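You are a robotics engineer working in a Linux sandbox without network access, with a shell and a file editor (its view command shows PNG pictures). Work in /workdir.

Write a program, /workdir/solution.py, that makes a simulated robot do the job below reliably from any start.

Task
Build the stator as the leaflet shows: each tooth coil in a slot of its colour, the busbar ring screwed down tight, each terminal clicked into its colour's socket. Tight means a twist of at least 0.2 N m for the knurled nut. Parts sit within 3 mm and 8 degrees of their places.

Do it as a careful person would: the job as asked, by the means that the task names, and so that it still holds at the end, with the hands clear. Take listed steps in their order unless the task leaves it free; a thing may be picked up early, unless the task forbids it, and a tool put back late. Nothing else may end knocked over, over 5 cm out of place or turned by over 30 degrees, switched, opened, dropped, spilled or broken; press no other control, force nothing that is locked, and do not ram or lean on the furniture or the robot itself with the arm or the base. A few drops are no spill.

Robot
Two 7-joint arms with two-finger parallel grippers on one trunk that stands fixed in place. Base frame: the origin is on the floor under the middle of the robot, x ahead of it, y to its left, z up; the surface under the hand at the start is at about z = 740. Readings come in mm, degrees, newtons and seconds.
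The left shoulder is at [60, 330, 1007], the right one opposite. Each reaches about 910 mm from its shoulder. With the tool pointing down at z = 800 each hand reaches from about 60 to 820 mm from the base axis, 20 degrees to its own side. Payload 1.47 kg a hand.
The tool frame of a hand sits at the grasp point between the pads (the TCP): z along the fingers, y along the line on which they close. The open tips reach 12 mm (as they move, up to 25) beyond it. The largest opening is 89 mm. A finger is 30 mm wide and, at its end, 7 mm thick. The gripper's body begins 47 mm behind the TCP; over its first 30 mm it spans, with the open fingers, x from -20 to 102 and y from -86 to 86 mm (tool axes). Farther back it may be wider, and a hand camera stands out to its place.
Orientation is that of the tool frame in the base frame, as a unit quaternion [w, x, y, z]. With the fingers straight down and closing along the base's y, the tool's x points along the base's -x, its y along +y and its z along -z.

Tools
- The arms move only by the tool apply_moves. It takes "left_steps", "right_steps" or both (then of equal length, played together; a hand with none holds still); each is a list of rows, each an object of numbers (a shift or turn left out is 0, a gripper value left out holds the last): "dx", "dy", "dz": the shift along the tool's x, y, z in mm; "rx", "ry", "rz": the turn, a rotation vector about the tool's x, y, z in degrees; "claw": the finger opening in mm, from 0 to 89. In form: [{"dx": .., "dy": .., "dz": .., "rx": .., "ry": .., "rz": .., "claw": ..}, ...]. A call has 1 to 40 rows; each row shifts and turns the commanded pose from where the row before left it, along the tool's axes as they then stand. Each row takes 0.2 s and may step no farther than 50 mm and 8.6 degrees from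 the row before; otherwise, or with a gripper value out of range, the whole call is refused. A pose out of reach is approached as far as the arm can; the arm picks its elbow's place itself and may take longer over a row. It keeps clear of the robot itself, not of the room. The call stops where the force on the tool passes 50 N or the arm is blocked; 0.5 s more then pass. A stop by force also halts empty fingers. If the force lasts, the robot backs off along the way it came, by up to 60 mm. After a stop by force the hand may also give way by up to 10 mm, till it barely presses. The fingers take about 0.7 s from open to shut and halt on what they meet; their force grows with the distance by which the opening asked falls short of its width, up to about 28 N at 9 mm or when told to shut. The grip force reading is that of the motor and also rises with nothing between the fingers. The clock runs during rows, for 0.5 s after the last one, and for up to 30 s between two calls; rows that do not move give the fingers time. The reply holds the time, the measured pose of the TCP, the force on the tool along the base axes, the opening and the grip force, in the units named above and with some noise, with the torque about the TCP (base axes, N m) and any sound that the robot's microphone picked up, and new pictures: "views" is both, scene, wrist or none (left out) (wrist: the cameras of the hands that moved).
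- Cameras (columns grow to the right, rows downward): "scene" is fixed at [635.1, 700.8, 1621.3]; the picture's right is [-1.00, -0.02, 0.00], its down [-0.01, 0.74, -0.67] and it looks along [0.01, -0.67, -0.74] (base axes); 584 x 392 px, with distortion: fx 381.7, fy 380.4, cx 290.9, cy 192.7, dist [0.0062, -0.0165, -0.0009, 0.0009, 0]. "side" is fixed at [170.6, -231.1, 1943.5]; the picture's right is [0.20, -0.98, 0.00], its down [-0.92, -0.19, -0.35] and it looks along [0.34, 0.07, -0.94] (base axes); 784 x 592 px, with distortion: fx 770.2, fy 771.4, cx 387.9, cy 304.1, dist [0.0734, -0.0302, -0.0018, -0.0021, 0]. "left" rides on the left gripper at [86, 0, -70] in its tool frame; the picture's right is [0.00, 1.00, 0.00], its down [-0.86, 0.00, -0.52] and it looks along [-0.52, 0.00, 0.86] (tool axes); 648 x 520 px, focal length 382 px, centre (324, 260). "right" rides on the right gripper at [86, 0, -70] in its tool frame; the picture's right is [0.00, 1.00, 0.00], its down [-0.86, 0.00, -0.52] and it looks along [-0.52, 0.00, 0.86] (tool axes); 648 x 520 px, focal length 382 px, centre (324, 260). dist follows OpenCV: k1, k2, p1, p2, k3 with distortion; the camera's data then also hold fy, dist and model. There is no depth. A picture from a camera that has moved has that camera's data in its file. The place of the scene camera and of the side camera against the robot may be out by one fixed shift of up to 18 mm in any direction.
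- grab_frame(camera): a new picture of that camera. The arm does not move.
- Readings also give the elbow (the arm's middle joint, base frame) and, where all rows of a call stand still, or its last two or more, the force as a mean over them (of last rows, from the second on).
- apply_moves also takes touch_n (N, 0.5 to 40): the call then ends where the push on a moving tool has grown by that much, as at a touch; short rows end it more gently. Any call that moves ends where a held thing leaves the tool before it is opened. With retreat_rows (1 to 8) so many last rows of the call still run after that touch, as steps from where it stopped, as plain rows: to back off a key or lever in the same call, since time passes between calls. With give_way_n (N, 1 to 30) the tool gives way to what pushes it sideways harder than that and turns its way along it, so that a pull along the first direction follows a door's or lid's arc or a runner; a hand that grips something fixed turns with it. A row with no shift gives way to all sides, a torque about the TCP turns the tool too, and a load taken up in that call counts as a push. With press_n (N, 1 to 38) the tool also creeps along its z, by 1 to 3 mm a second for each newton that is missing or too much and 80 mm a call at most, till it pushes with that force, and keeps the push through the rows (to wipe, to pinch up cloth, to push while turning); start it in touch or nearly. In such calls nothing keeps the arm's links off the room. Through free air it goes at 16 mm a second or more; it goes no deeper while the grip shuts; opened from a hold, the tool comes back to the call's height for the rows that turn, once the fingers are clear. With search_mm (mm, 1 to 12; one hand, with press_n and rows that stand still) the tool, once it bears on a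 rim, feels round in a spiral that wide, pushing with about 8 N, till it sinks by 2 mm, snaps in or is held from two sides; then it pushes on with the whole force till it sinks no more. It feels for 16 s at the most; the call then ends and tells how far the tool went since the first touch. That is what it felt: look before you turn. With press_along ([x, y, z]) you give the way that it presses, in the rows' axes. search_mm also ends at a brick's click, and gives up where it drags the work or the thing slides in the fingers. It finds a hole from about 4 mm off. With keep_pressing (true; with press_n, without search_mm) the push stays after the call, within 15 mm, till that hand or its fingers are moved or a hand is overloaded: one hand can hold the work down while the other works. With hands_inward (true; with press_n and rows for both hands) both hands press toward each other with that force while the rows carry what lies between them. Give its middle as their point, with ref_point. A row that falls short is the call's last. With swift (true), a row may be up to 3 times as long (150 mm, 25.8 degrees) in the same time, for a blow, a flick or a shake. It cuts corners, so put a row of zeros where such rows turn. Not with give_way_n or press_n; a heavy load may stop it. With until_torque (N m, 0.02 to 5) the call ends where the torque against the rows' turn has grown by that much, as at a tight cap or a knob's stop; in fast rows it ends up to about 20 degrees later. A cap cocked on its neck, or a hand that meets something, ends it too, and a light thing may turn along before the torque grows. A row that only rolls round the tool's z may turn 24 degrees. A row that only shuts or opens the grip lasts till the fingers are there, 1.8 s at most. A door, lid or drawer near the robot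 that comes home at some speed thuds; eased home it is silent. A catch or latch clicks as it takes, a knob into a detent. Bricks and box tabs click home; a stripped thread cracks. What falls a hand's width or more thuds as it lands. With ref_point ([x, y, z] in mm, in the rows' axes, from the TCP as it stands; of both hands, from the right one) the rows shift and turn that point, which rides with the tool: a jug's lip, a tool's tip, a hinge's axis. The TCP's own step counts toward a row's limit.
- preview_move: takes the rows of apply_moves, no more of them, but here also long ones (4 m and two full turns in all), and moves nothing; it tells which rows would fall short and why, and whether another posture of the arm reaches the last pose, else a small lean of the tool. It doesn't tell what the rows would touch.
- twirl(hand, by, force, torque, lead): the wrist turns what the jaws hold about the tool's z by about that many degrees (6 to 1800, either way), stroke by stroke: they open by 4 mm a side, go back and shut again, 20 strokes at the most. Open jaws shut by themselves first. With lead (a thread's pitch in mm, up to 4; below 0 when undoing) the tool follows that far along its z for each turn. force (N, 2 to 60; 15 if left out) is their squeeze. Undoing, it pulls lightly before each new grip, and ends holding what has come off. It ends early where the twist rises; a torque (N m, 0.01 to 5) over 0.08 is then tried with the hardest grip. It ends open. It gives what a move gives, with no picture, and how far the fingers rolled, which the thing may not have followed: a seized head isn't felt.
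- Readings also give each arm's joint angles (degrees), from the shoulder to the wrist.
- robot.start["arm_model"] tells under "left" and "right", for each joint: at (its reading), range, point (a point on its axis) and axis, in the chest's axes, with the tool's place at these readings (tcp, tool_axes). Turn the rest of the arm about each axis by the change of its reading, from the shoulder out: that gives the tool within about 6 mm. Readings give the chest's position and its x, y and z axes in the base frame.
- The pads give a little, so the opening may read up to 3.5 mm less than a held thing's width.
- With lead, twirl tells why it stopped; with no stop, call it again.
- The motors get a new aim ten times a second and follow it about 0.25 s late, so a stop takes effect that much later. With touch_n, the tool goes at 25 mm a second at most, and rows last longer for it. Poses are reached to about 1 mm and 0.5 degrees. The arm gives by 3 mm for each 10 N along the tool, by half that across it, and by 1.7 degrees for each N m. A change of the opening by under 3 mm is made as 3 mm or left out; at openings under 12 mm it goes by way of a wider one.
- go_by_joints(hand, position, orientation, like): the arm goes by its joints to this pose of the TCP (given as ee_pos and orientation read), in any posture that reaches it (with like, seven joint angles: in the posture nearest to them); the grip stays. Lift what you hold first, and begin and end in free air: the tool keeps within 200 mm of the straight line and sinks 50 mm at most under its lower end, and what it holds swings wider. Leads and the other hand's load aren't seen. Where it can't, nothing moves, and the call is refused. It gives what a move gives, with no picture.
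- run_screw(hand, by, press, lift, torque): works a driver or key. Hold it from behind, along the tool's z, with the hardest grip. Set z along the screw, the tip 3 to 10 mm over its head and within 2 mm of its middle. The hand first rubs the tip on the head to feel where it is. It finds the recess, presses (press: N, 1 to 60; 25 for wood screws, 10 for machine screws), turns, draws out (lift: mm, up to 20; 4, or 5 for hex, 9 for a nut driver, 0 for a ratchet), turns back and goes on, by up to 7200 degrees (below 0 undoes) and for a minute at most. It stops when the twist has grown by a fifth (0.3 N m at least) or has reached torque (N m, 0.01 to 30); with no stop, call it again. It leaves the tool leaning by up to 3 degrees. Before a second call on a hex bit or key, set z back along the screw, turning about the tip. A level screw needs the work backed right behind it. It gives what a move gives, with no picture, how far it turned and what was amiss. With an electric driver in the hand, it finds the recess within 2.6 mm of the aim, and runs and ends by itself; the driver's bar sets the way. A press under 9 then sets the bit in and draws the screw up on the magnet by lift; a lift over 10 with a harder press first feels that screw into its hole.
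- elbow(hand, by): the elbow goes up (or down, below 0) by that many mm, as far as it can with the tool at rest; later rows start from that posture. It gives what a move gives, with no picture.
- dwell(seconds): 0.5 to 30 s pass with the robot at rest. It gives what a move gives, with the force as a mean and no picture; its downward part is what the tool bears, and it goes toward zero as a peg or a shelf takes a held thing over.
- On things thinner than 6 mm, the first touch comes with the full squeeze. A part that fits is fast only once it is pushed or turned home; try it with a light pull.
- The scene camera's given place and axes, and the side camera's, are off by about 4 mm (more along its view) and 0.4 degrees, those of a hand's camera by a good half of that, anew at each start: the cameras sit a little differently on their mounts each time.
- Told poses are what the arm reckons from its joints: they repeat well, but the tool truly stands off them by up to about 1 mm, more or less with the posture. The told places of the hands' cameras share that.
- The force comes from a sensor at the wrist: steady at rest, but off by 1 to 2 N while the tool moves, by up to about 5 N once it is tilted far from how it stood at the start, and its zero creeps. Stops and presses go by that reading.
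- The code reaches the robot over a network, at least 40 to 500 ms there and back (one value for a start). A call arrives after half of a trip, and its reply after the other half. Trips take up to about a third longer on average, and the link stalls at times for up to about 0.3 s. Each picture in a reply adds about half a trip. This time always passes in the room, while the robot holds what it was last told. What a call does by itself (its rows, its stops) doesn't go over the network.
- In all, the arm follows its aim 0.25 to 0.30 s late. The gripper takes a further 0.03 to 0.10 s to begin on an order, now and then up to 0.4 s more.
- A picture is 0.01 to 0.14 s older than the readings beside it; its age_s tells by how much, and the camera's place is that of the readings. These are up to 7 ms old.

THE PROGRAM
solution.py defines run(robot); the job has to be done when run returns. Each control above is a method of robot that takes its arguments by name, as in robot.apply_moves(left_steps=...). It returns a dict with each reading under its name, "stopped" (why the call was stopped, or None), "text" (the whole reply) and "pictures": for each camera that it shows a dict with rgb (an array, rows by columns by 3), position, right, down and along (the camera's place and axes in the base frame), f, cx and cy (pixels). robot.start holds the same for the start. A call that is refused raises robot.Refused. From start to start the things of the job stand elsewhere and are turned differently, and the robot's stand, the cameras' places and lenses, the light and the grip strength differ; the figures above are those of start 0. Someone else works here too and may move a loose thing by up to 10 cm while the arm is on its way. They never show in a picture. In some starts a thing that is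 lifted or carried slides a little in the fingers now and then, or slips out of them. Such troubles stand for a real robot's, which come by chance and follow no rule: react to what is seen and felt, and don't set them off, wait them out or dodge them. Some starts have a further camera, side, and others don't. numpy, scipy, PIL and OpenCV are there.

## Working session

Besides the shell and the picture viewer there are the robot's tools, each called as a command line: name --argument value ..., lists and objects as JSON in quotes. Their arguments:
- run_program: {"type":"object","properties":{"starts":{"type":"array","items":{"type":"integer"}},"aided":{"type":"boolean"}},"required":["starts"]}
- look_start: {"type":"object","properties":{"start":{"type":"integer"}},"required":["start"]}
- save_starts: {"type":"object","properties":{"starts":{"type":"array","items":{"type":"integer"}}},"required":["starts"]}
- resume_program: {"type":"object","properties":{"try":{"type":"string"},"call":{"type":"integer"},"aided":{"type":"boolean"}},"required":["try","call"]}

Start 0 reads:
time: 0.0
left_ee_pos: [473.5, 137.1, 1062.7]
left_orientation: [0.0, 0.0, 1.0, 0.0]
left_force: [0.0, 0.0, 0.0]
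left_torque: [0.0, 0.0, 0.0]
left_grip_width: 88.8
left_grip_force: 0.1
left_joint angles: [25.7, -4.5, -0.6, 106.2, 0.0, 78.3, -154.9]
left_elbow: [85.9, 318.2, 1302.9]
right_ee_pos: [383.1, -260.1, 1091.4]
right_orientation: [0.001, -0.001, 1.0, 0.0]
right_force: [0.0, 0.0, 0.0]
right_torque: [0.0, 0.0, 0.0]
right_grip_width: 88.8
right_grip_force: 0.1
right_joint angles: [74.5, -43.2, -40.5, 121.6, -26.5, 93.4, -139.2]
right_elbow: [47.0, -504.0, 1247.9]
chest position: [-0.0, -0.2, 1007.2]
chest axes: [[1.0, 0.0004, 0.0], [-0.0004, 1.0, 0.0], [0.0, 0.0, 1.0]]
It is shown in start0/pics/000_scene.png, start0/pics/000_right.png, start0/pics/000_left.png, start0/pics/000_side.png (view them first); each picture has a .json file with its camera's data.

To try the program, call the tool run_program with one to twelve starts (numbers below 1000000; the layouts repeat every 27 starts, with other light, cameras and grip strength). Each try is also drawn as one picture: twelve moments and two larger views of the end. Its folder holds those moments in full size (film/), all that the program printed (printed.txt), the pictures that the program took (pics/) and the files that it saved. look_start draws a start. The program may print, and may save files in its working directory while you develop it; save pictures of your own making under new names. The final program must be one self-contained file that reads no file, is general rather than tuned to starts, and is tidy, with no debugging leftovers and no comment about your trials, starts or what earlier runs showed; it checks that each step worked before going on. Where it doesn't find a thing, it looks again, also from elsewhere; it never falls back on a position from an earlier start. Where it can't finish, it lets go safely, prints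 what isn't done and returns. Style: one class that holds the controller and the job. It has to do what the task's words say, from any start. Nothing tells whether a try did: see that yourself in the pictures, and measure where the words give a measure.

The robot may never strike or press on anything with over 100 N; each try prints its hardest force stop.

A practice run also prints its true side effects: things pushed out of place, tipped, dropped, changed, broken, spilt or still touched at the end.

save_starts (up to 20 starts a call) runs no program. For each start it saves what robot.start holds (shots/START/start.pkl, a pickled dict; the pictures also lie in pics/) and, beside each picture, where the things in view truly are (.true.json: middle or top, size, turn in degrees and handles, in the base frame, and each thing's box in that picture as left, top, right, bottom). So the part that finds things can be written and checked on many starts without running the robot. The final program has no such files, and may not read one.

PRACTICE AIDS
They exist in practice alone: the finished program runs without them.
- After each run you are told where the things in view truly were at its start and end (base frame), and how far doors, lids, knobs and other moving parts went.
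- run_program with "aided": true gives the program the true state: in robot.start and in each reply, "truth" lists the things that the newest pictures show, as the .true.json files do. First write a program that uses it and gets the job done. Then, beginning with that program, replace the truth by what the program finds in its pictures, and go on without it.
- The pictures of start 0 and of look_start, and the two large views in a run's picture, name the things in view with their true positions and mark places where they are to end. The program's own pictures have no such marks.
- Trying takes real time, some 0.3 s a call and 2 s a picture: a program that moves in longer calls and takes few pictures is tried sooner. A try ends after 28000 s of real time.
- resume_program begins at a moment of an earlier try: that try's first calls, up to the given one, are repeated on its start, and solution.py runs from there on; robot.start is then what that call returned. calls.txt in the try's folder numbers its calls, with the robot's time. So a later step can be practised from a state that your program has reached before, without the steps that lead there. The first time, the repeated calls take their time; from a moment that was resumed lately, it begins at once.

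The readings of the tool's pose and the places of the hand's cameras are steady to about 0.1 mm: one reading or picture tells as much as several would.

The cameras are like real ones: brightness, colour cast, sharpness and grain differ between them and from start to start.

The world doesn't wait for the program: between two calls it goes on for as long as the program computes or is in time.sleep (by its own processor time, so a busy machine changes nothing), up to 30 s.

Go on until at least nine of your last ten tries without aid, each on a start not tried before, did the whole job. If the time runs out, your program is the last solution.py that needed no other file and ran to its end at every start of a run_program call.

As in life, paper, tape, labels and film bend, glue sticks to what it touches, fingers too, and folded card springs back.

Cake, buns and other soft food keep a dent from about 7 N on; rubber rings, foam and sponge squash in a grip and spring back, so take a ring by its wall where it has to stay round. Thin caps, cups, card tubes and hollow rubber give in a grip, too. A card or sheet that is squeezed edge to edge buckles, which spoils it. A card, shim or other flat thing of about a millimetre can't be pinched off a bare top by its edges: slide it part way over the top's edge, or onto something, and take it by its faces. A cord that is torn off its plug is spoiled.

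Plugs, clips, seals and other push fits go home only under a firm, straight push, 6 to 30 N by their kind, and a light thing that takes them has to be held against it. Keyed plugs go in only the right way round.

```bash
cd /workdir; ls -laR . | head -50; nproc; free -g; python3 -c "import cv2, scipy, numpy; print(cv2.__version__, scipy.__version__, numpy.__version__)"; python3 --version
```

```text
.:
total 16
drwxr-xr-x  4 agent agent 4096 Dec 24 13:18 .
drwxr-xr-x 22 root  root  4096 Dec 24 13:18 ..
drwxr-xr-x  2 agent agent 4096 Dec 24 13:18 pics
drwxr-xr-x  3 agent agent 4096 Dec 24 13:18 start0

./pics:
total 8
drwxr-xr-x 2 agent agent 4096 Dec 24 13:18 .
drwxr-xr-x 4 agent agent 4096 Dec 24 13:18 ..

./start0:
total 12
drwxr-xr-x 3 agent agent 4096 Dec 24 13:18 .
drwxr-xr-x 4 agent agent 4096 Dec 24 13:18 ..
drwxr-xr-x 2 agent agent 4096 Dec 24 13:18 pics

./start0/pics:
total 1696
drwxr-xr-x 2 agent agent   4096 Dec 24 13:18 .
drwxr-xr-x 3 agent agent   4096 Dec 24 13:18 ..
-rw-r--r-- 1 agent agent    191 Jan  1  1970 000_left.json
-rw-r--r-- 1 agent agent 449583 Jan  1  1970 000_left.png
-rw-r--r-- 1 agent agent    193 Jan  1  1970 000_right.json
-rw-r--r-- 1 agent agent 348629 Jan  1  1970 000_right.png
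-rw-r--r-- 1 agent agent    276 Jan  1  1970 000_scene.json
-rw-r--r-- 1 agent agent 347563 Jan  1  1970 000_scene.png
-rw-r--r-- 1 agent agent    275 Jan  1  1970 000_side.json
-rw-r--r-- 1 agent agent 558396 Jan  1  1970 000_side.png
2
               total        used        free      shared  buff/cache   available
Mem:               3           0           3           0           0           3
Swap:              0           0           0
4.12.0 1.16.1 2.3.5
Python 3.13.15
```

View /workdir/start0/pics/000_scene.png

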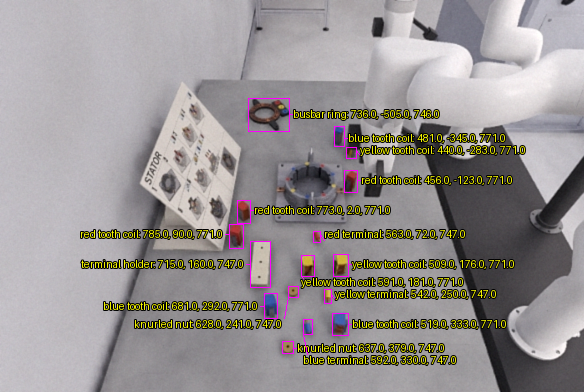

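View /workdir/start0/pics/000_side.png

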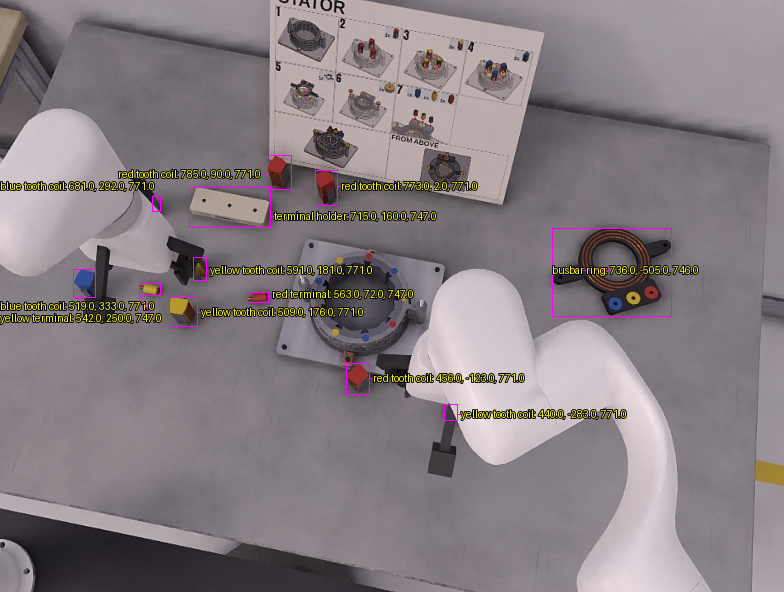

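View /workdir/start0/pics/000_left.png

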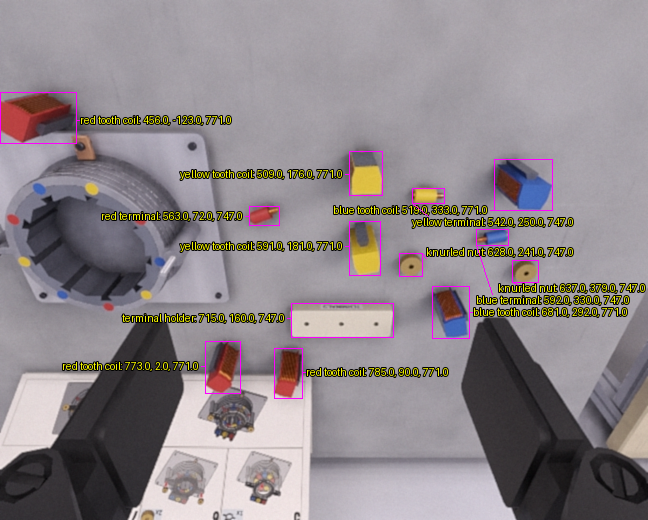

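View /workdir/start0/pics/000_right.png

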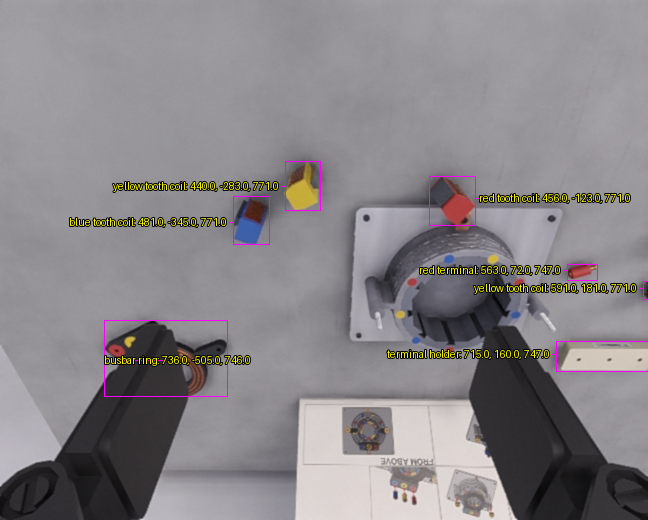

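save_starts --starts '[0,1,2,3,4,5,6,7,8,9,10,11,12,13,14,15,16,17,18,19]'

```text
shots/0: start.pkl, pics/000_scene.true.json, pics/000_right.true.json, pics/000_left.true.json, pics/000_side.true.json
shots/1: start.pkl, pics/000_scene.true.json, pics/000_right.true.json, pics/000_left.true.json, pics/000_side.true.json
shots/2: start.pkl, pics/000_scene.true.json, pics/000_right.true.json, pics/000_left.true.json, pics/000_side.true.json
shots/3: start.pkl, pics/000_scene.true.json, pics/000_right.true.json, pics/000_left.true.json, pics/000_side.true.json
shots/4: start.pkl, pics/000_scene.true.json, pics/000_right.true.json, pics/000_left.true.json, pics/000_side.true.json
shots/5: start.pkl, pics/000_scene.true.json, pics/000_right.true.json, pics/000_left.true.json, pics/000_side.true.json
shots/6: start.pkl, pics/000_scene.true.json, pics/000_right.true.json, pics/000_left.true.json, pics/000_side.true.json
shots/7: start.pkl, pics/000_scene.true.json, pics/000_right.true.json, pics/000_left.true.json, pics/000_side.true.json
shots/8: start.pkl, pics/000_scene.true.json, pics/000_right.true.json, pics/000_left.true.json, pics/000_side.true.json
shots/9: start.pkl, pics/000_scene.true.json, pics/000_right.true.json, pics/000_left.true.json, pics/000_side.true.json
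shots/10: start.pkl, pics/000_scene.true.json, pics/000_right.true.json, pics/000_left.true.json, pics/000_side.true.json
shots/11: start.pkl, pics/000_scene.true.json, pics/000_right.true.json, pics/000_left.true.json, pics/000_side.true.json
shots/12: start.pkl, pics/000_scene.true.json, pics/000_right.true.json, pics/000_left.true.json, pics/000_side.true.json
shots/13: start.pkl, pics/000_scene.true.json, pics/000_right.true.json, pics/000_left.true.json, pics/000_side.true.json
shots/14: start.pkl, pics/000_scene.true.json, pics/000_right.true.json, pics/000_left.true.json, pics/000_side.true.json
shots/15: start.pkl, pics/000_scene.true.json, pics/000_right.true.json, pics/000_left.true.json, pics/000_side.true.json
shots/16: start.pkl, pics/000_scene.true.json, pics/000_right.true.json, pics/000_left.true.json, pics/000_side.true.json
shots/17: start.pkl, pics/000_scene.true.json, pics/000_right.true.json, pics/000_left.true.json, pics/000_side.true.json
shots/18: start.pkl, pics/000_scene.true.json, pics/000_right.true.json, pics/000_left.true.json, pics/000_side.true.json
shots/19: start.pkl, pics/000_scene.true.json, pics/000_right.true.json, pics/000_left.true.json, pics/000_side.true.json
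```

```bash
cd /workdir; cat start0/pics/*.json; ls -R shots | head -40
```

```text
{"position": [387.7, 136.4, 1132.4], "right": [-0.0012, 1.0, 0.0006], "down": [0.8554, 0.0007, 0.518], "along": [0.518, 0.0011, -0.8554], "f": 382.2, "cx": 324.0, "cy": 260.0, "age_s": 0.094}{"position": [297.8, -261.8, 1161.0], "right": [-0.0014, 1.0, 0.001], "down": [0.8549, 0.0006, 0.5188], "along": [0.5188, 0.0015, -0.8549], "f": 382.2, "cx": 324.0, "cy": 260.0, "age_s": 0.102}{"position": [635.1, 700.8, 1621.3], "right": [-0.9999, -0.0172, 0.0], "down": [-0.0128, 0.7424, -0.6698], "along": [0.0115, -0.6698, -0.7425], "f": 381.7, "cx": 290.9, "cy": 192.7, "fy": 380.4, "dist": [0.0062, -0.0165, -0.0009, 0.0009, 0], "model": "radial", "age_s": 0.099}{"position": [170.6, -231.1, 1943.5], "right": [0.2039, -0.979, 0.0], "down": [-0.9185, -0.1913, -0.346], "along": [0.3387, 0.0706, -0.9382], "f": 770.2, "cx": 387.9, "cy": 304.1, "fy": 771.4, "dist": [0.0734, -0.0302, -0.0018, -0.0021, 0], "model": "radial", "age_s": 0.114}shots:
0
1
10
11
12
13
14
15
16
17
18
19
2
3
4
5
6
7
8
9

shots/0:
pics
start.pkl

shots/0/pics:
000_left.json
000_left.png
000_left.true.json
000_right.json
000_right.png
000_right.true.json
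000_scene.json
000_scene.png
000_scene.true.json
000_side.json
000_side.png
000_side.true.json
```

```bash
cd /workdir; cat shots/0/pics/000_scene.true.json; echo; python3 -c "
import pickle
d=pickle.load(open('shots/0/start.pkl','rb'))
for k,v in d.items():
    if k=='pictures':
        for c,p in v.items(): print(c,{a:(b if a!='rgb' else b.shape) for a,b in p.items()})
    else: print(k,':',v)
"
```

```text
{"time_s": 0.0, "things": [{"name": "red tooth coil", "centre": [773.0, 2.0, 771.0], "size": [31.0, 27.0, 62.0], "yaw": -135.0, "tilt": 0, "foot_top_z": [740.0, 802.0], "box": [237, 200, 250, 223]}, {"name": "yellow tooth coil", "centre": [440.0, -283.0, 771.0], "size": [31.0, 27.0, 62.0], "yaw": 118.0, "tilt": 0, "foot_top_z": [740.0, 802.0], "box": [346, 147, 356, 158]}, {"name": "blue tooth coil", "centre": [519.0, 333.0, 771.0], "size": [31.0, 27.0, 62.0], "yaw": 179.0, "tilt": 0, "foot_top_z": [740.0, 802.0], "box": [332, 313, 348, 335]}, {"name": "red tooth coil", "centre": [456.0, -123.0, 771.0], "size": [31.0, 27.0, 62.0], "yaw": 55.0, "tilt": 0, "foot_top_z": [740.0, 802.0], "box": [344, 170, 357, 192]}, {"name": "yellow tooth coil", "centre": [509.0, 176.0, 771.0], "size": [31.0, 27.0, 62.0], "yaw": 2.0, "tilt": 0, "foot_top_z": [740.0, 802.0], "box": [333, 254, 348, 276]}, {"name": "blue tooth coil", "centre": [681.0, 292.0, 771.0], "size": [31.0, 27.0, 62.0], "yaw": 106.0, "tilt": 0, "foot_top_z": [740.0, 802.0], "box": [264, 293, 277, 318]}, {"name": "red tooth coil", "centre": [785.0, 90.0, 771.0], "size": [31.0, 27.0, 62.0], "yaw": 74.0, "tilt": 0, "foot_top_z": [740.0, 802.0], "box": [229, 224, 243, 248]}, {"name": "yellow tooth coil", "centre": [591.0, 181.0, 771.0], "size": [31.0, 27.0, 62.0], "yaw": -169.0, "tilt": 0, "foot_top_z": [740.0, 802.0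], "box": [301, 255, 314, 276]}, {"name": "blue tooth coil", "centre": [481.0, -345.0, 771.0], "size": [31.0, 27.0, 62.0], "yaw": -112.0, "tilt": 0, "foot_top_z": [740.0, 802.0], "box": [334, 126, 344, 146]}, {"name": "busbar ring", "centre": [736.0, -505.0, 746.0], "size": [210.0, 146.0, 12.0], "yaw": 120.0, "tilt": 0, "foot_top_z": [740.0, 752.0], "box": [248, 98, 289, 131]}, {"name": "knurled nut", "centre": [637.0, 379.0, 747.0], "size": [26.0, 26.0, 14.0], "yaw": -25.0, "tilt": 0, "foot_top_z": [740.0, 754.0], "box": [282, 341, 293, 353]}, {"name": "knurled nut", "centre": [628.0, 241.0, 747.0], "size": [26.0, 26.0, 14.0], "yaw": 174.0, "tilt": 0, "foot_top_z": [740.0, 754.0], "box": [288, 286, 298, 297]}, {"name": "red terminal", "centre": [563.0, 72.0, 747.0], "size": [15.0, 15.0, 34.0], "yaw": 112.0, "tilt": 90, "foot_top_z": [740.0, 755.0], "box": [313, 231, 320, 242]}, {"name": "yellow terminal", "centre": [542.0, 250.0, 747.0], "size": [15.0, 15.0, 34.0], "yaw": 89.0, "tilt": 90, "foot_top_z": [740.0, 755.0], "box": [324, 289, 331, 303]}, {"name": "blue terminal", "centre": [592.0, 330.0, 747.0], "size": [15.0, 15.0, 34.0], "yaw": -77.0, "tilt": 90, "foot_top_z": [740.0, 755.0], "box": [303, 319, 312, 334]}, {"name": "terminal holder", "centre": [715.0, 160.0, 747.0], "size": [130.0, 44.0, 15.0], "yaw": -90.0, "tilt": 0, "foot_top_z": [740.0, 755.0], "box": [250, 241, 270, 287]}]}
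stopped : None
text : time: 0.0
left_ee_pos: [473.5, 137.1, 1062.7]
left_orientation: [0.0, 0.0, 1.0, 0.0]
left_force: [0.0, 0.0, 0.0]
left_torque: [0.0, 0.0, 0.0]
left_grip_width: 88.8
left_grip_force: 0.1
left_joint angles: [25.7, -4.5, -0.6, 106.2, 0.0, 78.3, -154.9]
left_elbow: [85.9, 318.2, 1302.9]
right_ee_pos: [383.1, -260.1, 1091.4]
right_orientation: [0.001, -0.001, 1.0, 0.0]
right_force: [0.0, 0.0, 0.0]
right_torque: [0.0, 0.0, 0.0]
right_grip_width: 88.8
right_grip_force: 0.1
right_joint angles: [74.5, -43.2, -40.5, 121.6, -26.5, 93.4, -139.2]
right_elbow: [47.0, -504.0, 1247.9]
chest position: [-0.0, -0.2, 1007.2]
chest axes: [[1.0, 0.0004, 0.0], [-0.0004, 1.0, 0.0], [0.0, 0.0, 1.0]]
time : 0.0
left_ee_pos : [473.5, 137.1, 1062.7]
left_orientation : [0.0, 0.0, 1.0, 0.0]
left_force : [0.0, 0.0, 0.0]
left_torque : [0.0, 0.0, 0.0]
left_grip_width : 88.8
left_grip_force : 0.1
left_joint angles : [25.7, -4.5, -0.6, 106.2, 0.0, 78.3, -154.9]
left_elbow : [85.9, 318.2, 1302.9]
right_ee_pos : [383.1, -260.1, 1091.4]
right_orientation : [0.001, -0.001, 1.0, 0.0]
right_force : [0.0, 0.0, 0.0]
right_torque : [0.0, 0.0, 0.0]
right_grip_width : 88.8
right_grip_force : 0.1
right_joint angles : [74.5, -43.2, -40.5, 121.6, -26.5, 93.4, -139.2]
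right_elbow : [47.0, -504.0, 1247.9]
chest position : [-0.0, -0.2, 1007.2]
chest axes : [[1.0, 0.0004, 0.0], [-0.0004, 1.0, 0.0], [0.0, 0.0, 1.0]]
scene {'position': array([ 635.1,  700.8, 1621.3]), 'right': array([-0.9999, -0.0172,  0.    ]), 'down': array([-0.0128,  0.7424, -0.6698]), 'along': array([ 0.0115, -0.6698, -0.7425]), 'f': 381.7, 'cx': 290.9, 'cy': 192.7, 'fy': 380.4, 'dist': array([ 0.0062, -0.0165, -0.0009,  0.0009,  0.    ]), 'model': 'radial', 'age_s': 0.099, 'rgb': (392, 584, 3)}
right {'position': array([ 297.8, -261.8, 1161. ]), 'right': array([-0.0014,  1.    ,  0.001 ]), 'down': array([8.549e-01, 6.000e-04, 5.188e-01]), 'along': array([ 0.5188,  0.0015, -0.8549]), 'f': 382.2, 'cx': 324.0, 'cy': 260.0, 'age_s': 0.102, 'rgb': (520, 648, 3)}
left {'position': array([ 387.7,  136.4, 1132.4]), 'right': array([-1.2e-03,  1.0e+00,  6.0e-04]), 'down': array([8.554e-01, 7.000e-04, 5.180e-01]), 'along': array([ 0.518 ,  0.0011, -0.8554]), 'f': 382.2, 'cx': 324.0, 'cy': 260.0, 'age_s': 0.094, 'rgb': (520, 648, 3)}
side {'position': array([ 170.6, -231.1, 1943.5]), 'right': array([ 0.2039, -0.979 ,  0.    ]), 'down': array([-0.9185, -0.1913, -0.346 ]), 'along': array([ 0.3387,  0.0706, -0.9382]), 'f': 770.2, 'cx': 387.9, 'cy': 304.1, 'fy': 771.4, 'dist': array([ 0.0734, -0.0302, -0.0018, -0.0021,  0.    ]), 'model': 'radial', 'age_s': 0.114, 'rgb': (592, 784, 3)}
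arm_model : {'left': {'at': [25.66, -4.52, -0.58, 106.24, -0.04, 78.26, -154.89], 'range': [[-175.0, 175.0], [-116.0, 118.0], [-175.0, 175.0], [-3.0, 181.0], [-175.0, 175.0], [-95.0, 178.0], [-175.0, 175.0]], 'point': [[60.0, 330.0, 0.0], [60.0, 330.0, 0.0], [39.2, 340.0, 292.1], [86.6, 317.8, 296.2], [404.6, 169.0, 302.5], [404.6, 169.0, 302.5], [473.4, 136.7, 205.5]], 'axis': [[0.0, 0.0, -1.0], [0.433, 0.9014, 0.0], [0.0711, -0.0341, -0.9969], [0.424, 0.9057, -0.0008], [-0.8867, 0.4153, 0.2032], [0.4241, 0.9056, -0.0001], [-0.0002, 0.0002, 1.0]], 'slides': [False, False, False, False, False, False, False], 'tcp': [473.5, 136.7, 55.7], 'tool_axes': [[-1.0, -0.0003, -0.0002], [-0.0003, 1.0, -0.0002], [0.0002, -0.0002, -1.0]]}, 'right': {'at': [74.48, -43.21, -40.53, 121.63, -26.51, 93.41, -139.22], 'range': [[-175.0, 175.0], [-116.0, 118.0], [-175.0, 175.0], [-3.0, 181.0], [-175.0, 175.0], [-95.0, 178.0], [-175.0, 175.0]], 'point': [[60.0, -330.0, 0.0], [60.0, -330.0, 0.0], [6.3, -523.3, 213.5], [47.0, -504.4, 240.9], [325.1, -309.9, 331.0], [325.1, -309.9, 331.0], [382.7, -260.2, 234.1]], 'axis': [[0.0, 0.0, 1.0], [-0.9635, 0.2676, 0.0], [-0.1832, -0.6597, 0.7288], [-0.6056, 0.6597, 0.4449], [0.7554, 0.6524, 0.0609], [-0.6536, 0.7568, -0.0006], [0.0014, 0.0004, -1.0]], 'slides': [False, False, False, False, False, False, False], 'tcp': [383.0, -260.1, 84.3], 'tool_axes': [[-1.0, -0.0006, -0.0014], [-0.0006, 1.0, 0.0004], [0.0014, 0.0004, -1.0]]}}
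```

save_starts --starts '[20,21,22,23,24,25,26,27,28]'

```text
shots/20: start.pkl, pics/000_scene.true.json, pics/000_right.true.json, pics/000_left.true.json, pics/000_side.true.json
shots/21: start.pkl, pics/000_scene.true.json, pics/000_right.true.json, pics/000_left.true.json, pics/000_side.true.json
shots/22: start.pkl, pics/000_scene.true.json, pics/000_right.true.json, pics/000_left.true.json, pics/000_side.true.json
shots/23: start.pkl, pics/000_scene.true.json, pics/000_right.true.json, pics/000_left.true.json, pics/000_side.true.json
shots/24: start.pkl, pics/000_scene.true.json, pics/000_right.true.json, pics/000_left.true.json, pics/000_side.true.json
shots/25: start.pkl, pics/000_scene.true.json, pics/000_right.true.json, pics/000_left.true.json, pics/000_side.true.json
shots/26: start.pkl, pics/000_scene.true.json, pics/000_right.true.json, pics/000_left.true.json, pics/000_side.true.json
shots/27: start.pkl, pics/000_scene.true.json, pics/000_right.true.json, pics/000_left.true.json, pics/000_side.true.json
shots/28: start.pkl, pics/000_scene.true.json, pics/000_right.true.json, pics/000_left.true.json, pics/000_side.true.json
```

```bash
cd /workdir; mkdir -p dev tmp; cat > dev/mont.py <<'E'
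import sys, numpy as np, cv2
def mont(files,out,cols,scale=1.0,crop=None,labels=None):
    ims=[]
    for i,f in enumerate(files):
        im=cv2.imread(f) if isinstance(f,str) else f.copy()
        if crop: im=im[crop[1]:crop[3],crop[0]:crop[2]]
        im=cv2.resize(im,None,fx=scale,fy=scale,interpolation=cv2.INTER_CUBIC if scale>1 else cv2.INTER_AREA)
        lab=labels[i] if labels else (f[-34:] if isinstance(f,str) else str(i))
        cv2.putText(im,lab,(3,12),0,0.42,(0,255,255),1)
        ims.append(im)
    h=max(i.shape[0] for i in ims);w=max(i.shape[1] for i in ims)
    rows=(len(ims)+cols-1)//cols
    M=np.zeros((rows*h,cols*w,3),np.uint8)
    for k,im in enumerate(ims):
        M[k//cols*h:k//cols*h+im.shape[0],k%cols*w:k%cols*w+im.shape[1]]=im
    cv2.imwrite(out,M)
if __name__=='__main__':
    a=sys.argv
    crop=[int(x) for x in a[4].split(',')] if a[4]!='-' else None
    mont(a[5:],a[1],int(a[2]),float(a[3]),crop)
E
python3 dev/mont.py tmp/m.png 3 1 - shots/{1,2,3,4,5,6,7,8,9}/pics/000_scene.png
python3 - <<'E'
import json,glob,pickle
for s in range(29):
    d=pickle.load(open(f'/workdir/shots/{s}/start.pkl','rb'))
    T={}
    for f in glob.glob(f'/workdir/shots/{s}/pics/*.true.json'):
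        for t in json.load(open(f))['things']:
            T[(t['name'],tuple(t['centre']))]=t
    names=sorted(k[0] for k in T)
    from collections import Counter
    c=Counter(n.split(' ',1)[1] if n.split()[0] in('red','yellow','blue') else n for n in names)
    print(s,list(d['pictures']),dict(c),d['left_ee_pos'],d['right_ee_pos'],d['chest position'])
    print('    ',[(k[0],k[1],t['yaw'],t['tilt']) for k,t in T.items() if k[0] in('busbar ring','terminal holder')], set((k[0].split()[-1],t['tilt'],tuple(t['size']),tuple(t['foot_top_z'])) for k,t in T.items()))
E
```

```text
0 ['scene', 'right', 'left', 'side'] {'terminal': 3, 'tooth coil': 9, 'busbar ring': 1, 'knurled nut': 2, 'terminal holder': 1} [473.5, 137.1, 1062.7] [383.1, -260.1, 1091.4] [-0.0, -0.2, 1007.2]
     [('busbar ring', (736.0, -505.0, 746.0), 120.0, 0), ('terminal holder', (715.0, 160.0, 747.0), -90.0, 0)] {('ring', 0, (210.0, 146.0, 12.0), (740.0, 752.0)), ('nut', 0, (26.0, 26.0, 14.0), (740.0, 754.0)), ('terminal', 90, (15.0, 15.0, 34.0), (740.0, 755.0)), ('coil', 0, (31.0, 27.0, 62.0), (740.0, 802.0)), ('holder', 0, (130.0, 44.0, 15.0), (740.0, 755.0))}
1 ['scene', 'right', 'left', 'side'] {'terminal': 3, 'tooth coil': 9, 'busbar ring': 1, 'knurled nut': 2} [359.9, 155.1, 1114.6] [362.3, -149.1, 1127.1] [0.1, 0.3, 1006.9]
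     [('busbar ring', (721.0, -458.0, 746.0), -88.0, 0)] {('nut', 0, (26.0, 26.0, 14.0), (740.0, 754.0)), ('ring', 0, (210.0, 146.0, 12.0), (740.0, 752.0)), ('coil', 0, (31.0, 27.0, 62.0), (740.0, 802.0)), ('terminal', 90, (15.0, 15.0, 34.0), (740.0, 755.0))}
2 ['scene', 'right', 'left', 'side'] {'terminal': 3, 'tooth coil': 9, 'busbar ring': 1, 'knurled nut': 2, 'terminal holder': 1} [414.7, 204.9, 1032.4] [370.2, -127.8, 1109.7] [0.1, -0.1, 1007.0]
     [('busbar ring', (687.0, -351.0, 746.0), 84.0, 0), ('terminal holder', (715.0, 160.0, 747.0), -90.0, 0)] {('ring', 0, (210.0, 146.0, 12.0), (740.0, 752.0)), ('nut', 0, (26.0, 26.0, 14.0), (740.0, 754.0)), ('terminal', 90, (15.0, 15.0, 34.0), (740.0, 755.0)), ('coil', 0, (31.0, 27.0, 62.0), (740.0, 802.0)), ('holder', 0, (130.0, 44.0, 15.0), (740.0, 755.0))}
3 ['scene', 'right', 'left', 'side'] {'terminal': 3, 'tooth coil': 9, 'busbar ring': 1, 'knurled nut': 2} [421.8, 190.6, 1048.8] [369.3, -128.6, 1105.2] [-0.2, -0.0, 1007.0]
     [('busbar ring', (615.0, -289.0, 746.0), 133.0, 0)] {('nut', 0, (26.0, 26.0, 14.0), (740.0, 754.0)), ('ring', 0, (210.0, 146.0, 12.0), (740.0, 752.0)), ('coil', 0, (31.0, 27.0, 62.0), (740.0, 802.0)), ('terminal', 90, (15.0, 15.0, 34.0), (740.0, 755.0))}
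4 ['scene', 'right', 'left', 'side'] {'terminal': 3, 'tooth coil': 9, 'busbar ring': 1, 'knurled nut': 2} [411.1, 212.6, 1087.3] [362.5, -148.6, 1131.3] [-0.0, -0.1, 1007.1]
     [('busbar ring', (720.0, -268.0, 746.0), 154.0, 0)] {('nut', 0, (26.0, 26.0, 14.0), (740.0, 754.0)), ('ring', 0, (210.0, 146.0, 12.0), (740.0, 752.0)), ('coil', 0, (31.0, 27.0, 62.0), (740.0, 802.0)), ('terminal', 90, (15.0, 15.0, 34.0), (740.0, 755.0))}
5 ['scene', 'right', 'left', 'side'] {'terminal': 3, 'tooth coil': 9, 'busbar ring': 1, 'knurled nut': 2} [372.3, 121.1, 1099.1] [362.6, -148.3, 1098.9] [0.1, 0.1, 1007.1]
     [('busbar ring', (699.0, -441.0, 746.0), 93.0, 0)] {('nut', 0, (26.0, 26.0, 14.0), (740.0, 754.0)), ('ring', 0, (210.0, 146.0, 12.0), (740.0, 752.0)), ('coil', 0, (31.0, 27.0, 62.0), (740.0, 802.0)), ('terminal', 90, (15.0, 15.0, 34.0), (740.0, 755.0))}
6 ['scene', 'right', 'left', 'side'] {'terminal': 3, 'tooth coil': 9, 'busbar ring': 1, 'knurled nut': 2, 'terminal holder': 1} [442.0, 136.6, 1024.4] [400.2, -231.9, 1076.2] [0.0, -0.1, 1006.9]
     [('busbar ring', (722.0, -461.0, 746.0), -55.0, 0), ('terminal holder', (715.0, 160.0, 747.0), -90.0, 0)] {('ring', 0, (210.0, 146.0, 12.0), (740.0, 752.0)), ('nut', 0, (26.0, 26.0, 14.0), (740.0, 754.0)), ('terminal', 90, (15.0, 15.0, 34.0), (740.0, 755.0)), ('coil', 0, (31.0, 27.0, 62.0), (740.0, 802.0)), ('holder', 0, (130.0, 44.0, 15.0), (740.0, 755.0))}
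7 ['scene', 'right', 'left', 'side'] {'terminal': 3, 'tooth coil': 9, 'busbar ring': 1, 'knurled nut': 2} [384.9, 75.4, 1125.1] [337.3, -198.5, 1118.5] [0.0, 0.1, 1006.9]
     [('busbar ring', (723.0, -401.0, 746.0), -90.0, 0)] {('nut', 0, (26.0, 26.0, 14.0), (740.0, 754.0)), ('ring', 0, (210.0, 146.0, 12.0), (740.0, 752.0)), ('coil', 0, (31.0, 27.0, 62.0), (740.0, 802.0)), ('terminal', 90, (15.0, 15.0, 34.0), (740.0, 755.0))}
8 ['scene', 'right', 'left', 'side'] {'terminal': 3, 'tooth coil': 9, 'busbar ring': 1, 'knurled nut': 2} [346.9, 609.0, 1112.0] [421.7, -191.0, 1028.6] [0.1, -0.0, 1007.1]
     [('busbar ring', (729.0, -357.0, 746.0), 114.0, 0)] {('nut', 0, (26.0, 26.0, 14.0), (740.0, 754.0)), ('ring', 0, (210.0, 146.0, 12.0), (740.0, 752.0)), ('coil', 0, (31.0, 27.0, 62.0), (740.0, 802.0)), ('terminal', 90, (15.0, 15.0, 34.0), (740.0, 755.0))}
9 ['scene', 'right', 'left', 'side'] {'terminal': 3, 'tooth coil': 9, 'busbar ring': 1, 'knurled nut': 2} [426.2, 180.8, 1080.2] [378.4, -99.3, 1086.8] [0.1, 0.1, 1007.1]
     [('busbar ring', (633.0, -405.0, 746.0), 72.0, 0)] {('nut', 0, (26.0, 26.0, 14.0), (740.0, 754.0)), ('ring', 0, (210.0, 146.0, 12.0), (740.0, 752.0)), ('coil', 0, (31.0, 27.0, 62.0), (740.0, 802.0)), ('terminal', 90, (15.0, 15.0, 34.0), (740.0, 755.0))}
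10 ['scene', 'right', 'left', 'side'] {'terminal': 3, 'tooth coil': 9, 'busbar ring': 1, 'knurled nut': 2} [368.4, 133.2, 1110.2] [415.3, -204.2, 1024.2] [-0.1, 0.0, 1007.0]
     [('busbar ring', (648.0, -544.0, 746.0), 40.0, 0)] {('nut', 0, (26.0, 26.0, 14.0), (740.0, 754.0)), ('ring', 0, (210.0, 146.0, 12.0), (740.0, 752.0)), ('coil', 0, (31.0, 27.0, 62.0), (740.0, 802.0)), ('terminal', 90, (15.0, 15.0, 34.0), (740.0, 755.0))}
11 ['scene', 'right', 'left', 'side'] {'terminal': 3, 'tooth coil': 9, 'busbar ring': 1, 'knurled nut': 2, 'terminal holder': 1} [437.2, 152.7, 1056.5] [430.4, -169.0, 1077.3] [0.0, -0.1, 1007.1]
     [('busbar ring', (608.0, -416.0, 746.0), -70.0, 0), ('terminal holder', (715.0, 260.0, 747.0), -90.0, 0)] {('ring', 0, (210.0, 146.0, 12.0), (740.0, 752.0)), ('nut', 0, (26.0, 26.0, 14.0), (740.0, 754.0)), ('terminal', 90, (15.0, 15.0, 34.0), (740.0, 755.0)), ('coil', 0, (31.0, 27.0, 62.0), (740.0, 802.0)), ('holder', 0, (130.0, 44.0, 15.0), (740.0, 755.0))}
12 ['scene', 'right', 'left', 'side'] {'terminal': 3, 'tooth coil': 9, 'busbar ring': 1, 'knurled nut': 2, 'terminal holder': 1} [414.7, 205.2, 1062.1] [373.7, -117.6, 1076.3] [-0.0, 0.1, 1007.1]
     [('busbar ring', (691.0, -127.0, 746.0), 85.0, 0), ('terminal holder', (715.0, 310.0, 747.0), -90.0, 0)] {('ring', 0, (210.0, 146.0, 12.0), (740.0, 752.0)), ('nut', 0, (26.0, 26.0, 14.0), (740.0, 754.0)), ('terminal', 90, (15.0, 15.0, 34.0), (740.0, 755.0)), ('coil', 0, (31.0, 27.0, 62.0), (740.0, 802.0)), ('holder', 0, (130.0, 44.0, 15.0), (740.0, 755.0))}
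13 ['scene', 'right', 'left', 'side'] {'terminal': 3, 'tooth coil': 9, 'busbar ring': 1, 'knurled nut': 2} [341.8, 613.7, 1042.5] [366.1, -140.1, 1087.8] [-0.0, 0.1, 1007.1]
     [('busbar ring', (772.0, -428.0, 746.0), -47.0, 0)] {('nut', 0, (26.0, 26.0, 14.0), (740.0, 754.0)), ('ring', 0, (210.0, 146.0, 12.0), (740.0, 752.0)), ('coil', 0, (31.0, 27.0, 62.0), (740.0, 802.0)), ('terminal', 90, (15.0, 15.0, 34.0), (740.0, 755.0))}
14 ['scene', 'right', 'left', 'side'] {'terminal': 3, 'tooth coil': 9, 'busbar ring': 1, 'knurled nut': 2} [380.6, 90.2, 1115.7] [350.9, -173.5, 1126.3] [-0.0, -0.0, 1007.0]
     [('busbar ring', (709.0, -361.0, 746.0), -79.0, 0)] {('nut', 0, (26.0, 26.0, 14.0), (740.0, 754.0)), ('ring', 0, (210.0, 146.0, 12.0), (740.0, 752.0)), ('coil', 0, (31.0, 27.0, 62.0), (740.0, 802.0)), ('terminal', 90, (15.0, 15.0, 34.0), (740.0, 755.0))}
15 ['scene', 'right', 'left', 'side'] {'terminal': 3, 'tooth coil': 9, 'busbar ring': 1, 'knurled nut': 2} [408.0, 218.2, 1075.0] [375.0, -113.0, 1075.1] [0.1, -0.2, 1007.1]
     [('busbar ring', (629.0, -389.0, 746.0), -157.0, 0)] {('nut', 0, (26.0, 26.0, 14.0), (740.0, 754.0)), ('ring', 0, (210.0, 146.0, 12.0), (740.0, 752.0)), ('coil', 0, (31.0, 27.0, 62.0), (740.0, 802.0)), ('terminal', 90, (15.0, 15.0, 34.0), (740.0, 755.0))}
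16 ['scene', 'right', 'left', 'side'] {'terminal': 3, 'tooth coil': 9, 'busbar ring': 1, 'knurled nut': 2} [401.2, 230.8, 1104.7] [361.0, -152.0, 1099.1] [0.0, 0.0, 1007.0]
     [('busbar ring', (703.0, -204.0, 746.0), -88.0, 0)] {('nut', 0, (26.0, 26.0, 14.0), (740.0, 754.0)), ('ring', 0, (210.0, 146.0, 12.0), (740.0, 752.0)), ('coil', 0, (31.0, 27.0, 62.0), (740.0, 802.0)), ('terminal', 90, (15.0, 15.0, 34.0), (740.0, 755.0))}
17 ['scene', 'right', 'left', 'side'] {'terminal': 3, 'tooth coil': 9, 'busbar ring': 1, 'knurled nut': 2} [418.4, 337.9, 1071.6] [406.5, -531.2, 1068.2] [-0.0, -0.2, 1006.8]
     [('busbar ring', (651.0, -325.0, 746.0), -92.0, 0)] {('nut', 0, (26.0, 26.0, 14.0), (740.0, 754.0)), ('ring', 0, (210.0, 146.0, 12.0), (740.0, 752.0)), ('coil', 0, (31.0, 27.0, 62.0), (740.0, 802.0)), ('terminal', 90, (15.0, 15.0, 34.0), (740.0, 755.0))}
18 ['scene', 'right', 'left', 'side'] {'terminal': 3, 'tooth coil': 9, 'busbar ring': 1, 'knurled nut': 2} [390.5, 248.5, 1073.3] [369.0, -131.1, 1087.1] [-0.0, -0.0, 1006.8]
     [('busbar ring', (754.0, -238.0, 746.0), -77.0, 0)] {('nut', 0, (26.0, 26.0, 14.0), (740.0, 754.0)), ('ring', 0, (210.0, 146.0, 12.0), (740.0, 752.0)), ('coil', 0, (31.0, 27.0, 62.0), (740.0, 802.0)), ('terminal', 90, (15.0, 15.0, 34.0), (740.0, 755.0))}
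19 ['scene', 'right', 'left', 'side'] {'terminal': 3, 'tooth coil': 9, 'busbar ring': 1, 'knurled nut': 2} [351.2, 604.7, 1101.7] [435.0, -158.0, 1072.4] [0.0, 0.1, 1007.1]
     [('busbar ring', (866.0, -399.0, 746.0), 103.0, 0)] {('nut', 0, (26.0, 26.0, 14.0), (740.0, 754.0)), ('ring', 0, (210.0, 146.0, 12.0), (740.0, 752.0)), ('coil', 0, (31.0, 27.0, 62.0), (740.0, 802.0)), ('terminal', 90, (15.0, 15.0, 34.0), (740.0, 755.0))}
20 ['scene', 'right', 'left', 'side'] {'terminal': 3, 'tooth coil': 9, 'busbar ring': 1, 'knurled nut': 2, 'terminal holder': 1} [426.1, 181.0, 1041.8] [449.8, -106.8, 1048.5] [0.1, -0.0, 1007.1]
     [('busbar ring', (718.0, -334.0, 746.0), -91.0, 0), ('terminal holder', (715.0, 260.0, 747.0), -90.0, 0)] {('ring', 0, (210.0, 146.0, 12.0), (740.0, 752.0)), ('nut', 0, (26.0, 26.0, 14.0), (740.0, 754.0)), ('terminal', 90, (15.0, 15.0, 34.0), (740.0, 755.0)), ('coil', 0, (31.0, 27.0, 62.0), (740.0, 802.0)), ('holder', 0, (130.0, 44.0, 15.0), (740.0, 755.0))}
21 ['scene', 'right', 'left', 'side'] {'terminal': 3, 'tooth coil': 9, 'busbar ring': 1, 'knurled nut': 2, 'terminal holder': 1} [421.4, 191.3, 1036.1] [367.9, -135.7, 1109.9] [-0.1, -0.1, 1007.0]
     [('busbar ring', (799.0, -284.0, 746.0), 45.0, 0), ('terminal holder', (715.0, 360.0, 747.0), -90.0, 0)] {('ring', 0, (210.0, 146.0, 12.0), (740.0, 752.0)), ('nut', 0, (26.0, 26.0, 14.0), (740.0, 754.0)), ('terminal', 90, (15.0, 15.0, 34.0), (740.0, 755.0)), ('coil', 0, (31.0, 27.0, 62.0), (740.0, 802.0)), ('holder', 0, (130.0, 44.0, 15.0), (740.0, 755.0))}
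22 ['scene', 'right', 'left', 'side'] {'terminal': 3, 'tooth coil': 9, 'busbar ring': 1, 'knurled nut': 2} [401.0, 230.0, 1101.4] [372.5, -123.0, 1075.0] [0.1, 0.2, 1007.0]
     [('busbar ring', (825.0, -285.0, 746.0), 107.0, 0)] {('nut', 0, (26.0, 26.0, 14.0), (740.0, 754.0)), ('ring', 0, (210.0, 146.0, 12.0), (740.0, 752.0)), ('coil', 0, (31.0, 27.0, 62.0), (740.0, 802.0)), ('terminal', 90, (15.0, 15.0, 34.0), (740.0, 755.0))}
23 ['scene', 'right', 'left', 'side'] {'terminal': 3, 'tooth coil': 9, 'busbar ring': 1, 'knurled nut': 2, 'terminal holder': 1} [436.7, 152.5, 1039.3] [396.9, -238.0, 1080.7] [0.0, 0.0, 1006.9]
     [('busbar ring', (778.0, -338.0, 746.0), -67.0, 0), ('terminal holder', (715.0, 260.0, 747.0), -90.0, 0)] {('ring', 0, (210.0, 146.0, 12.0), (740.0, 752.0)), ('nut', 0, (26.0, 26.0, 14.0), (740.0, 754.0)), ('terminal', 90, (15.0, 15.0, 34.0), (740.0, 755.0)), ('coil', 0, (31.0, 27.0, 62.0), (740.0, 802.0)), ('holder', 0, (130.0, 44.0, 15.0), (740.0, 755.0))}
24 ['scene', 'right', 'left', 'side'] {'terminal': 3, 'tooth coil': 9, 'busbar ring': 1, 'knurled nut': 2} [389.2, 558.3, 1109.1] [393.6, -243.2, 1084.5] [-0.1, 0.0, 1007.1]
     [('busbar ring', (722.0, -461.0, 746.0), 134.0, 0)] {('nut', 0, (26.0, 26.0, 14.0), (740.0, 754.0)), ('ring', 0, (210.0, 146.0, 12.0), (740.0, 752.0)), ('coil', 0, (31.0, 27.0, 62.0), (740.0, 802.0)), ('terminal', 90, (15.0, 15.0, 34.0), (740.0, 755.0))}
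25 ['scene', 'right', 'left', 'side'] {'terminal': 3, 'tooth coil': 9, 'busbar ring': 1, 'knurled nut': 2} [411.3, 212.7, 1095.6] [359.3, -155.3, 1099.0] [-0.1, -0.1, 1007.0]
     [('busbar ring', (757.0, -405.0, 746.0), -85.0, 0)] {('nut', 0, (26.0, 26.0, 14.0), (740.0, 754.0)), ('ring', 0, (210.0, 146.0, 12.0), (740.0, 752.0)), ('coil', 0, (31.0, 27.0, 62.0), (740.0, 802.0)), ('terminal', 90, (15.0, 15.0, 34.0), (740.0, 755.0))}
26 ['scene', 'right', 'left', 'side'] {'terminal': 3, 'tooth coil': 9, 'busbar ring': 1, 'knurled nut': 2} [382.4, 260.6, 1077.1] [384.6, -72.0, 1119.8] [0.2, 0.0, 1006.9]
     [('busbar ring', (649.0, -172.0, 746.0), -133.0, 0)] {('nut', 0, (26.0, 26.0, 14.0), (740.0, 754.0)), ('ring', 0, (210.0, 146.0, 12.0), (740.0, 752.0)), ('coil', 0, (31.0, 27.0, 62.0), (740.0, 802.0)), ('terminal', 90, (15.0, 15.0, 34.0), (740.0, 755.0))}
27 ['scene', 'right', 'left', 'side'] {'terminal': 3, 'tooth coil': 9, 'busbar ring': 1, 'knurled nut': 2, 'terminal holder': 1} [445.7, 123.1, 1040.1] [466.0, -322.3, 1032.4] [0.0, -0.1, 1007.1]
     [('busbar ring', (736.0, -505.0, 746.0), 120.0, 0), ('terminal holder', (715.0, 160.0, 747.0), -90.0, 0)] {('ring', 0, (210.0, 146.0, 12.0), (740.0, 752.0)), ('nut', 0, (26.0, 26.0, 14.0), (740.0, 754.0)), ('terminal', 90, (15.0, 15.0, 34.0), (740.0, 755.0)), ('coil', 0, (31.0, 27.0, 62.0), (740.0, 802.0)), ('holder', 0, (130.0, 44.0, 15.0), (740.0, 755.0))}
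28 ['scene', 'right', 'left', 'side'] {'terminal': 3, 'tooth coil': 9, 'busbar ring': 1, 'knurled nut': 2, 'terminal holder': 1} [430.5, 169.0, 1070.5] [390.4, -248.2, 1066.5] [-0.1, 0.1, 1006.8]
     [('busbar ring', (721.0, -458.0, 746.0), -88.0, 0), ('terminal holder', (715.0, 160.0, 747.0), -90.0, 0)] {('ring', 0, (210.0, 146.0, 12.0), (740.0, 752.0)), ('nut', 0, (26.0, 26.0, 14.0), (740.0, 754.0)), ('terminal', 90, (15.0, 15.0, 34.0), (740.0, 755.0)), ('coil', 0, (31.0, 27.0, 62.0), (740.0, 802.0)), ('holder', 0, (130.0, 44.0, 15.0), (740.0, 755.0))}
```

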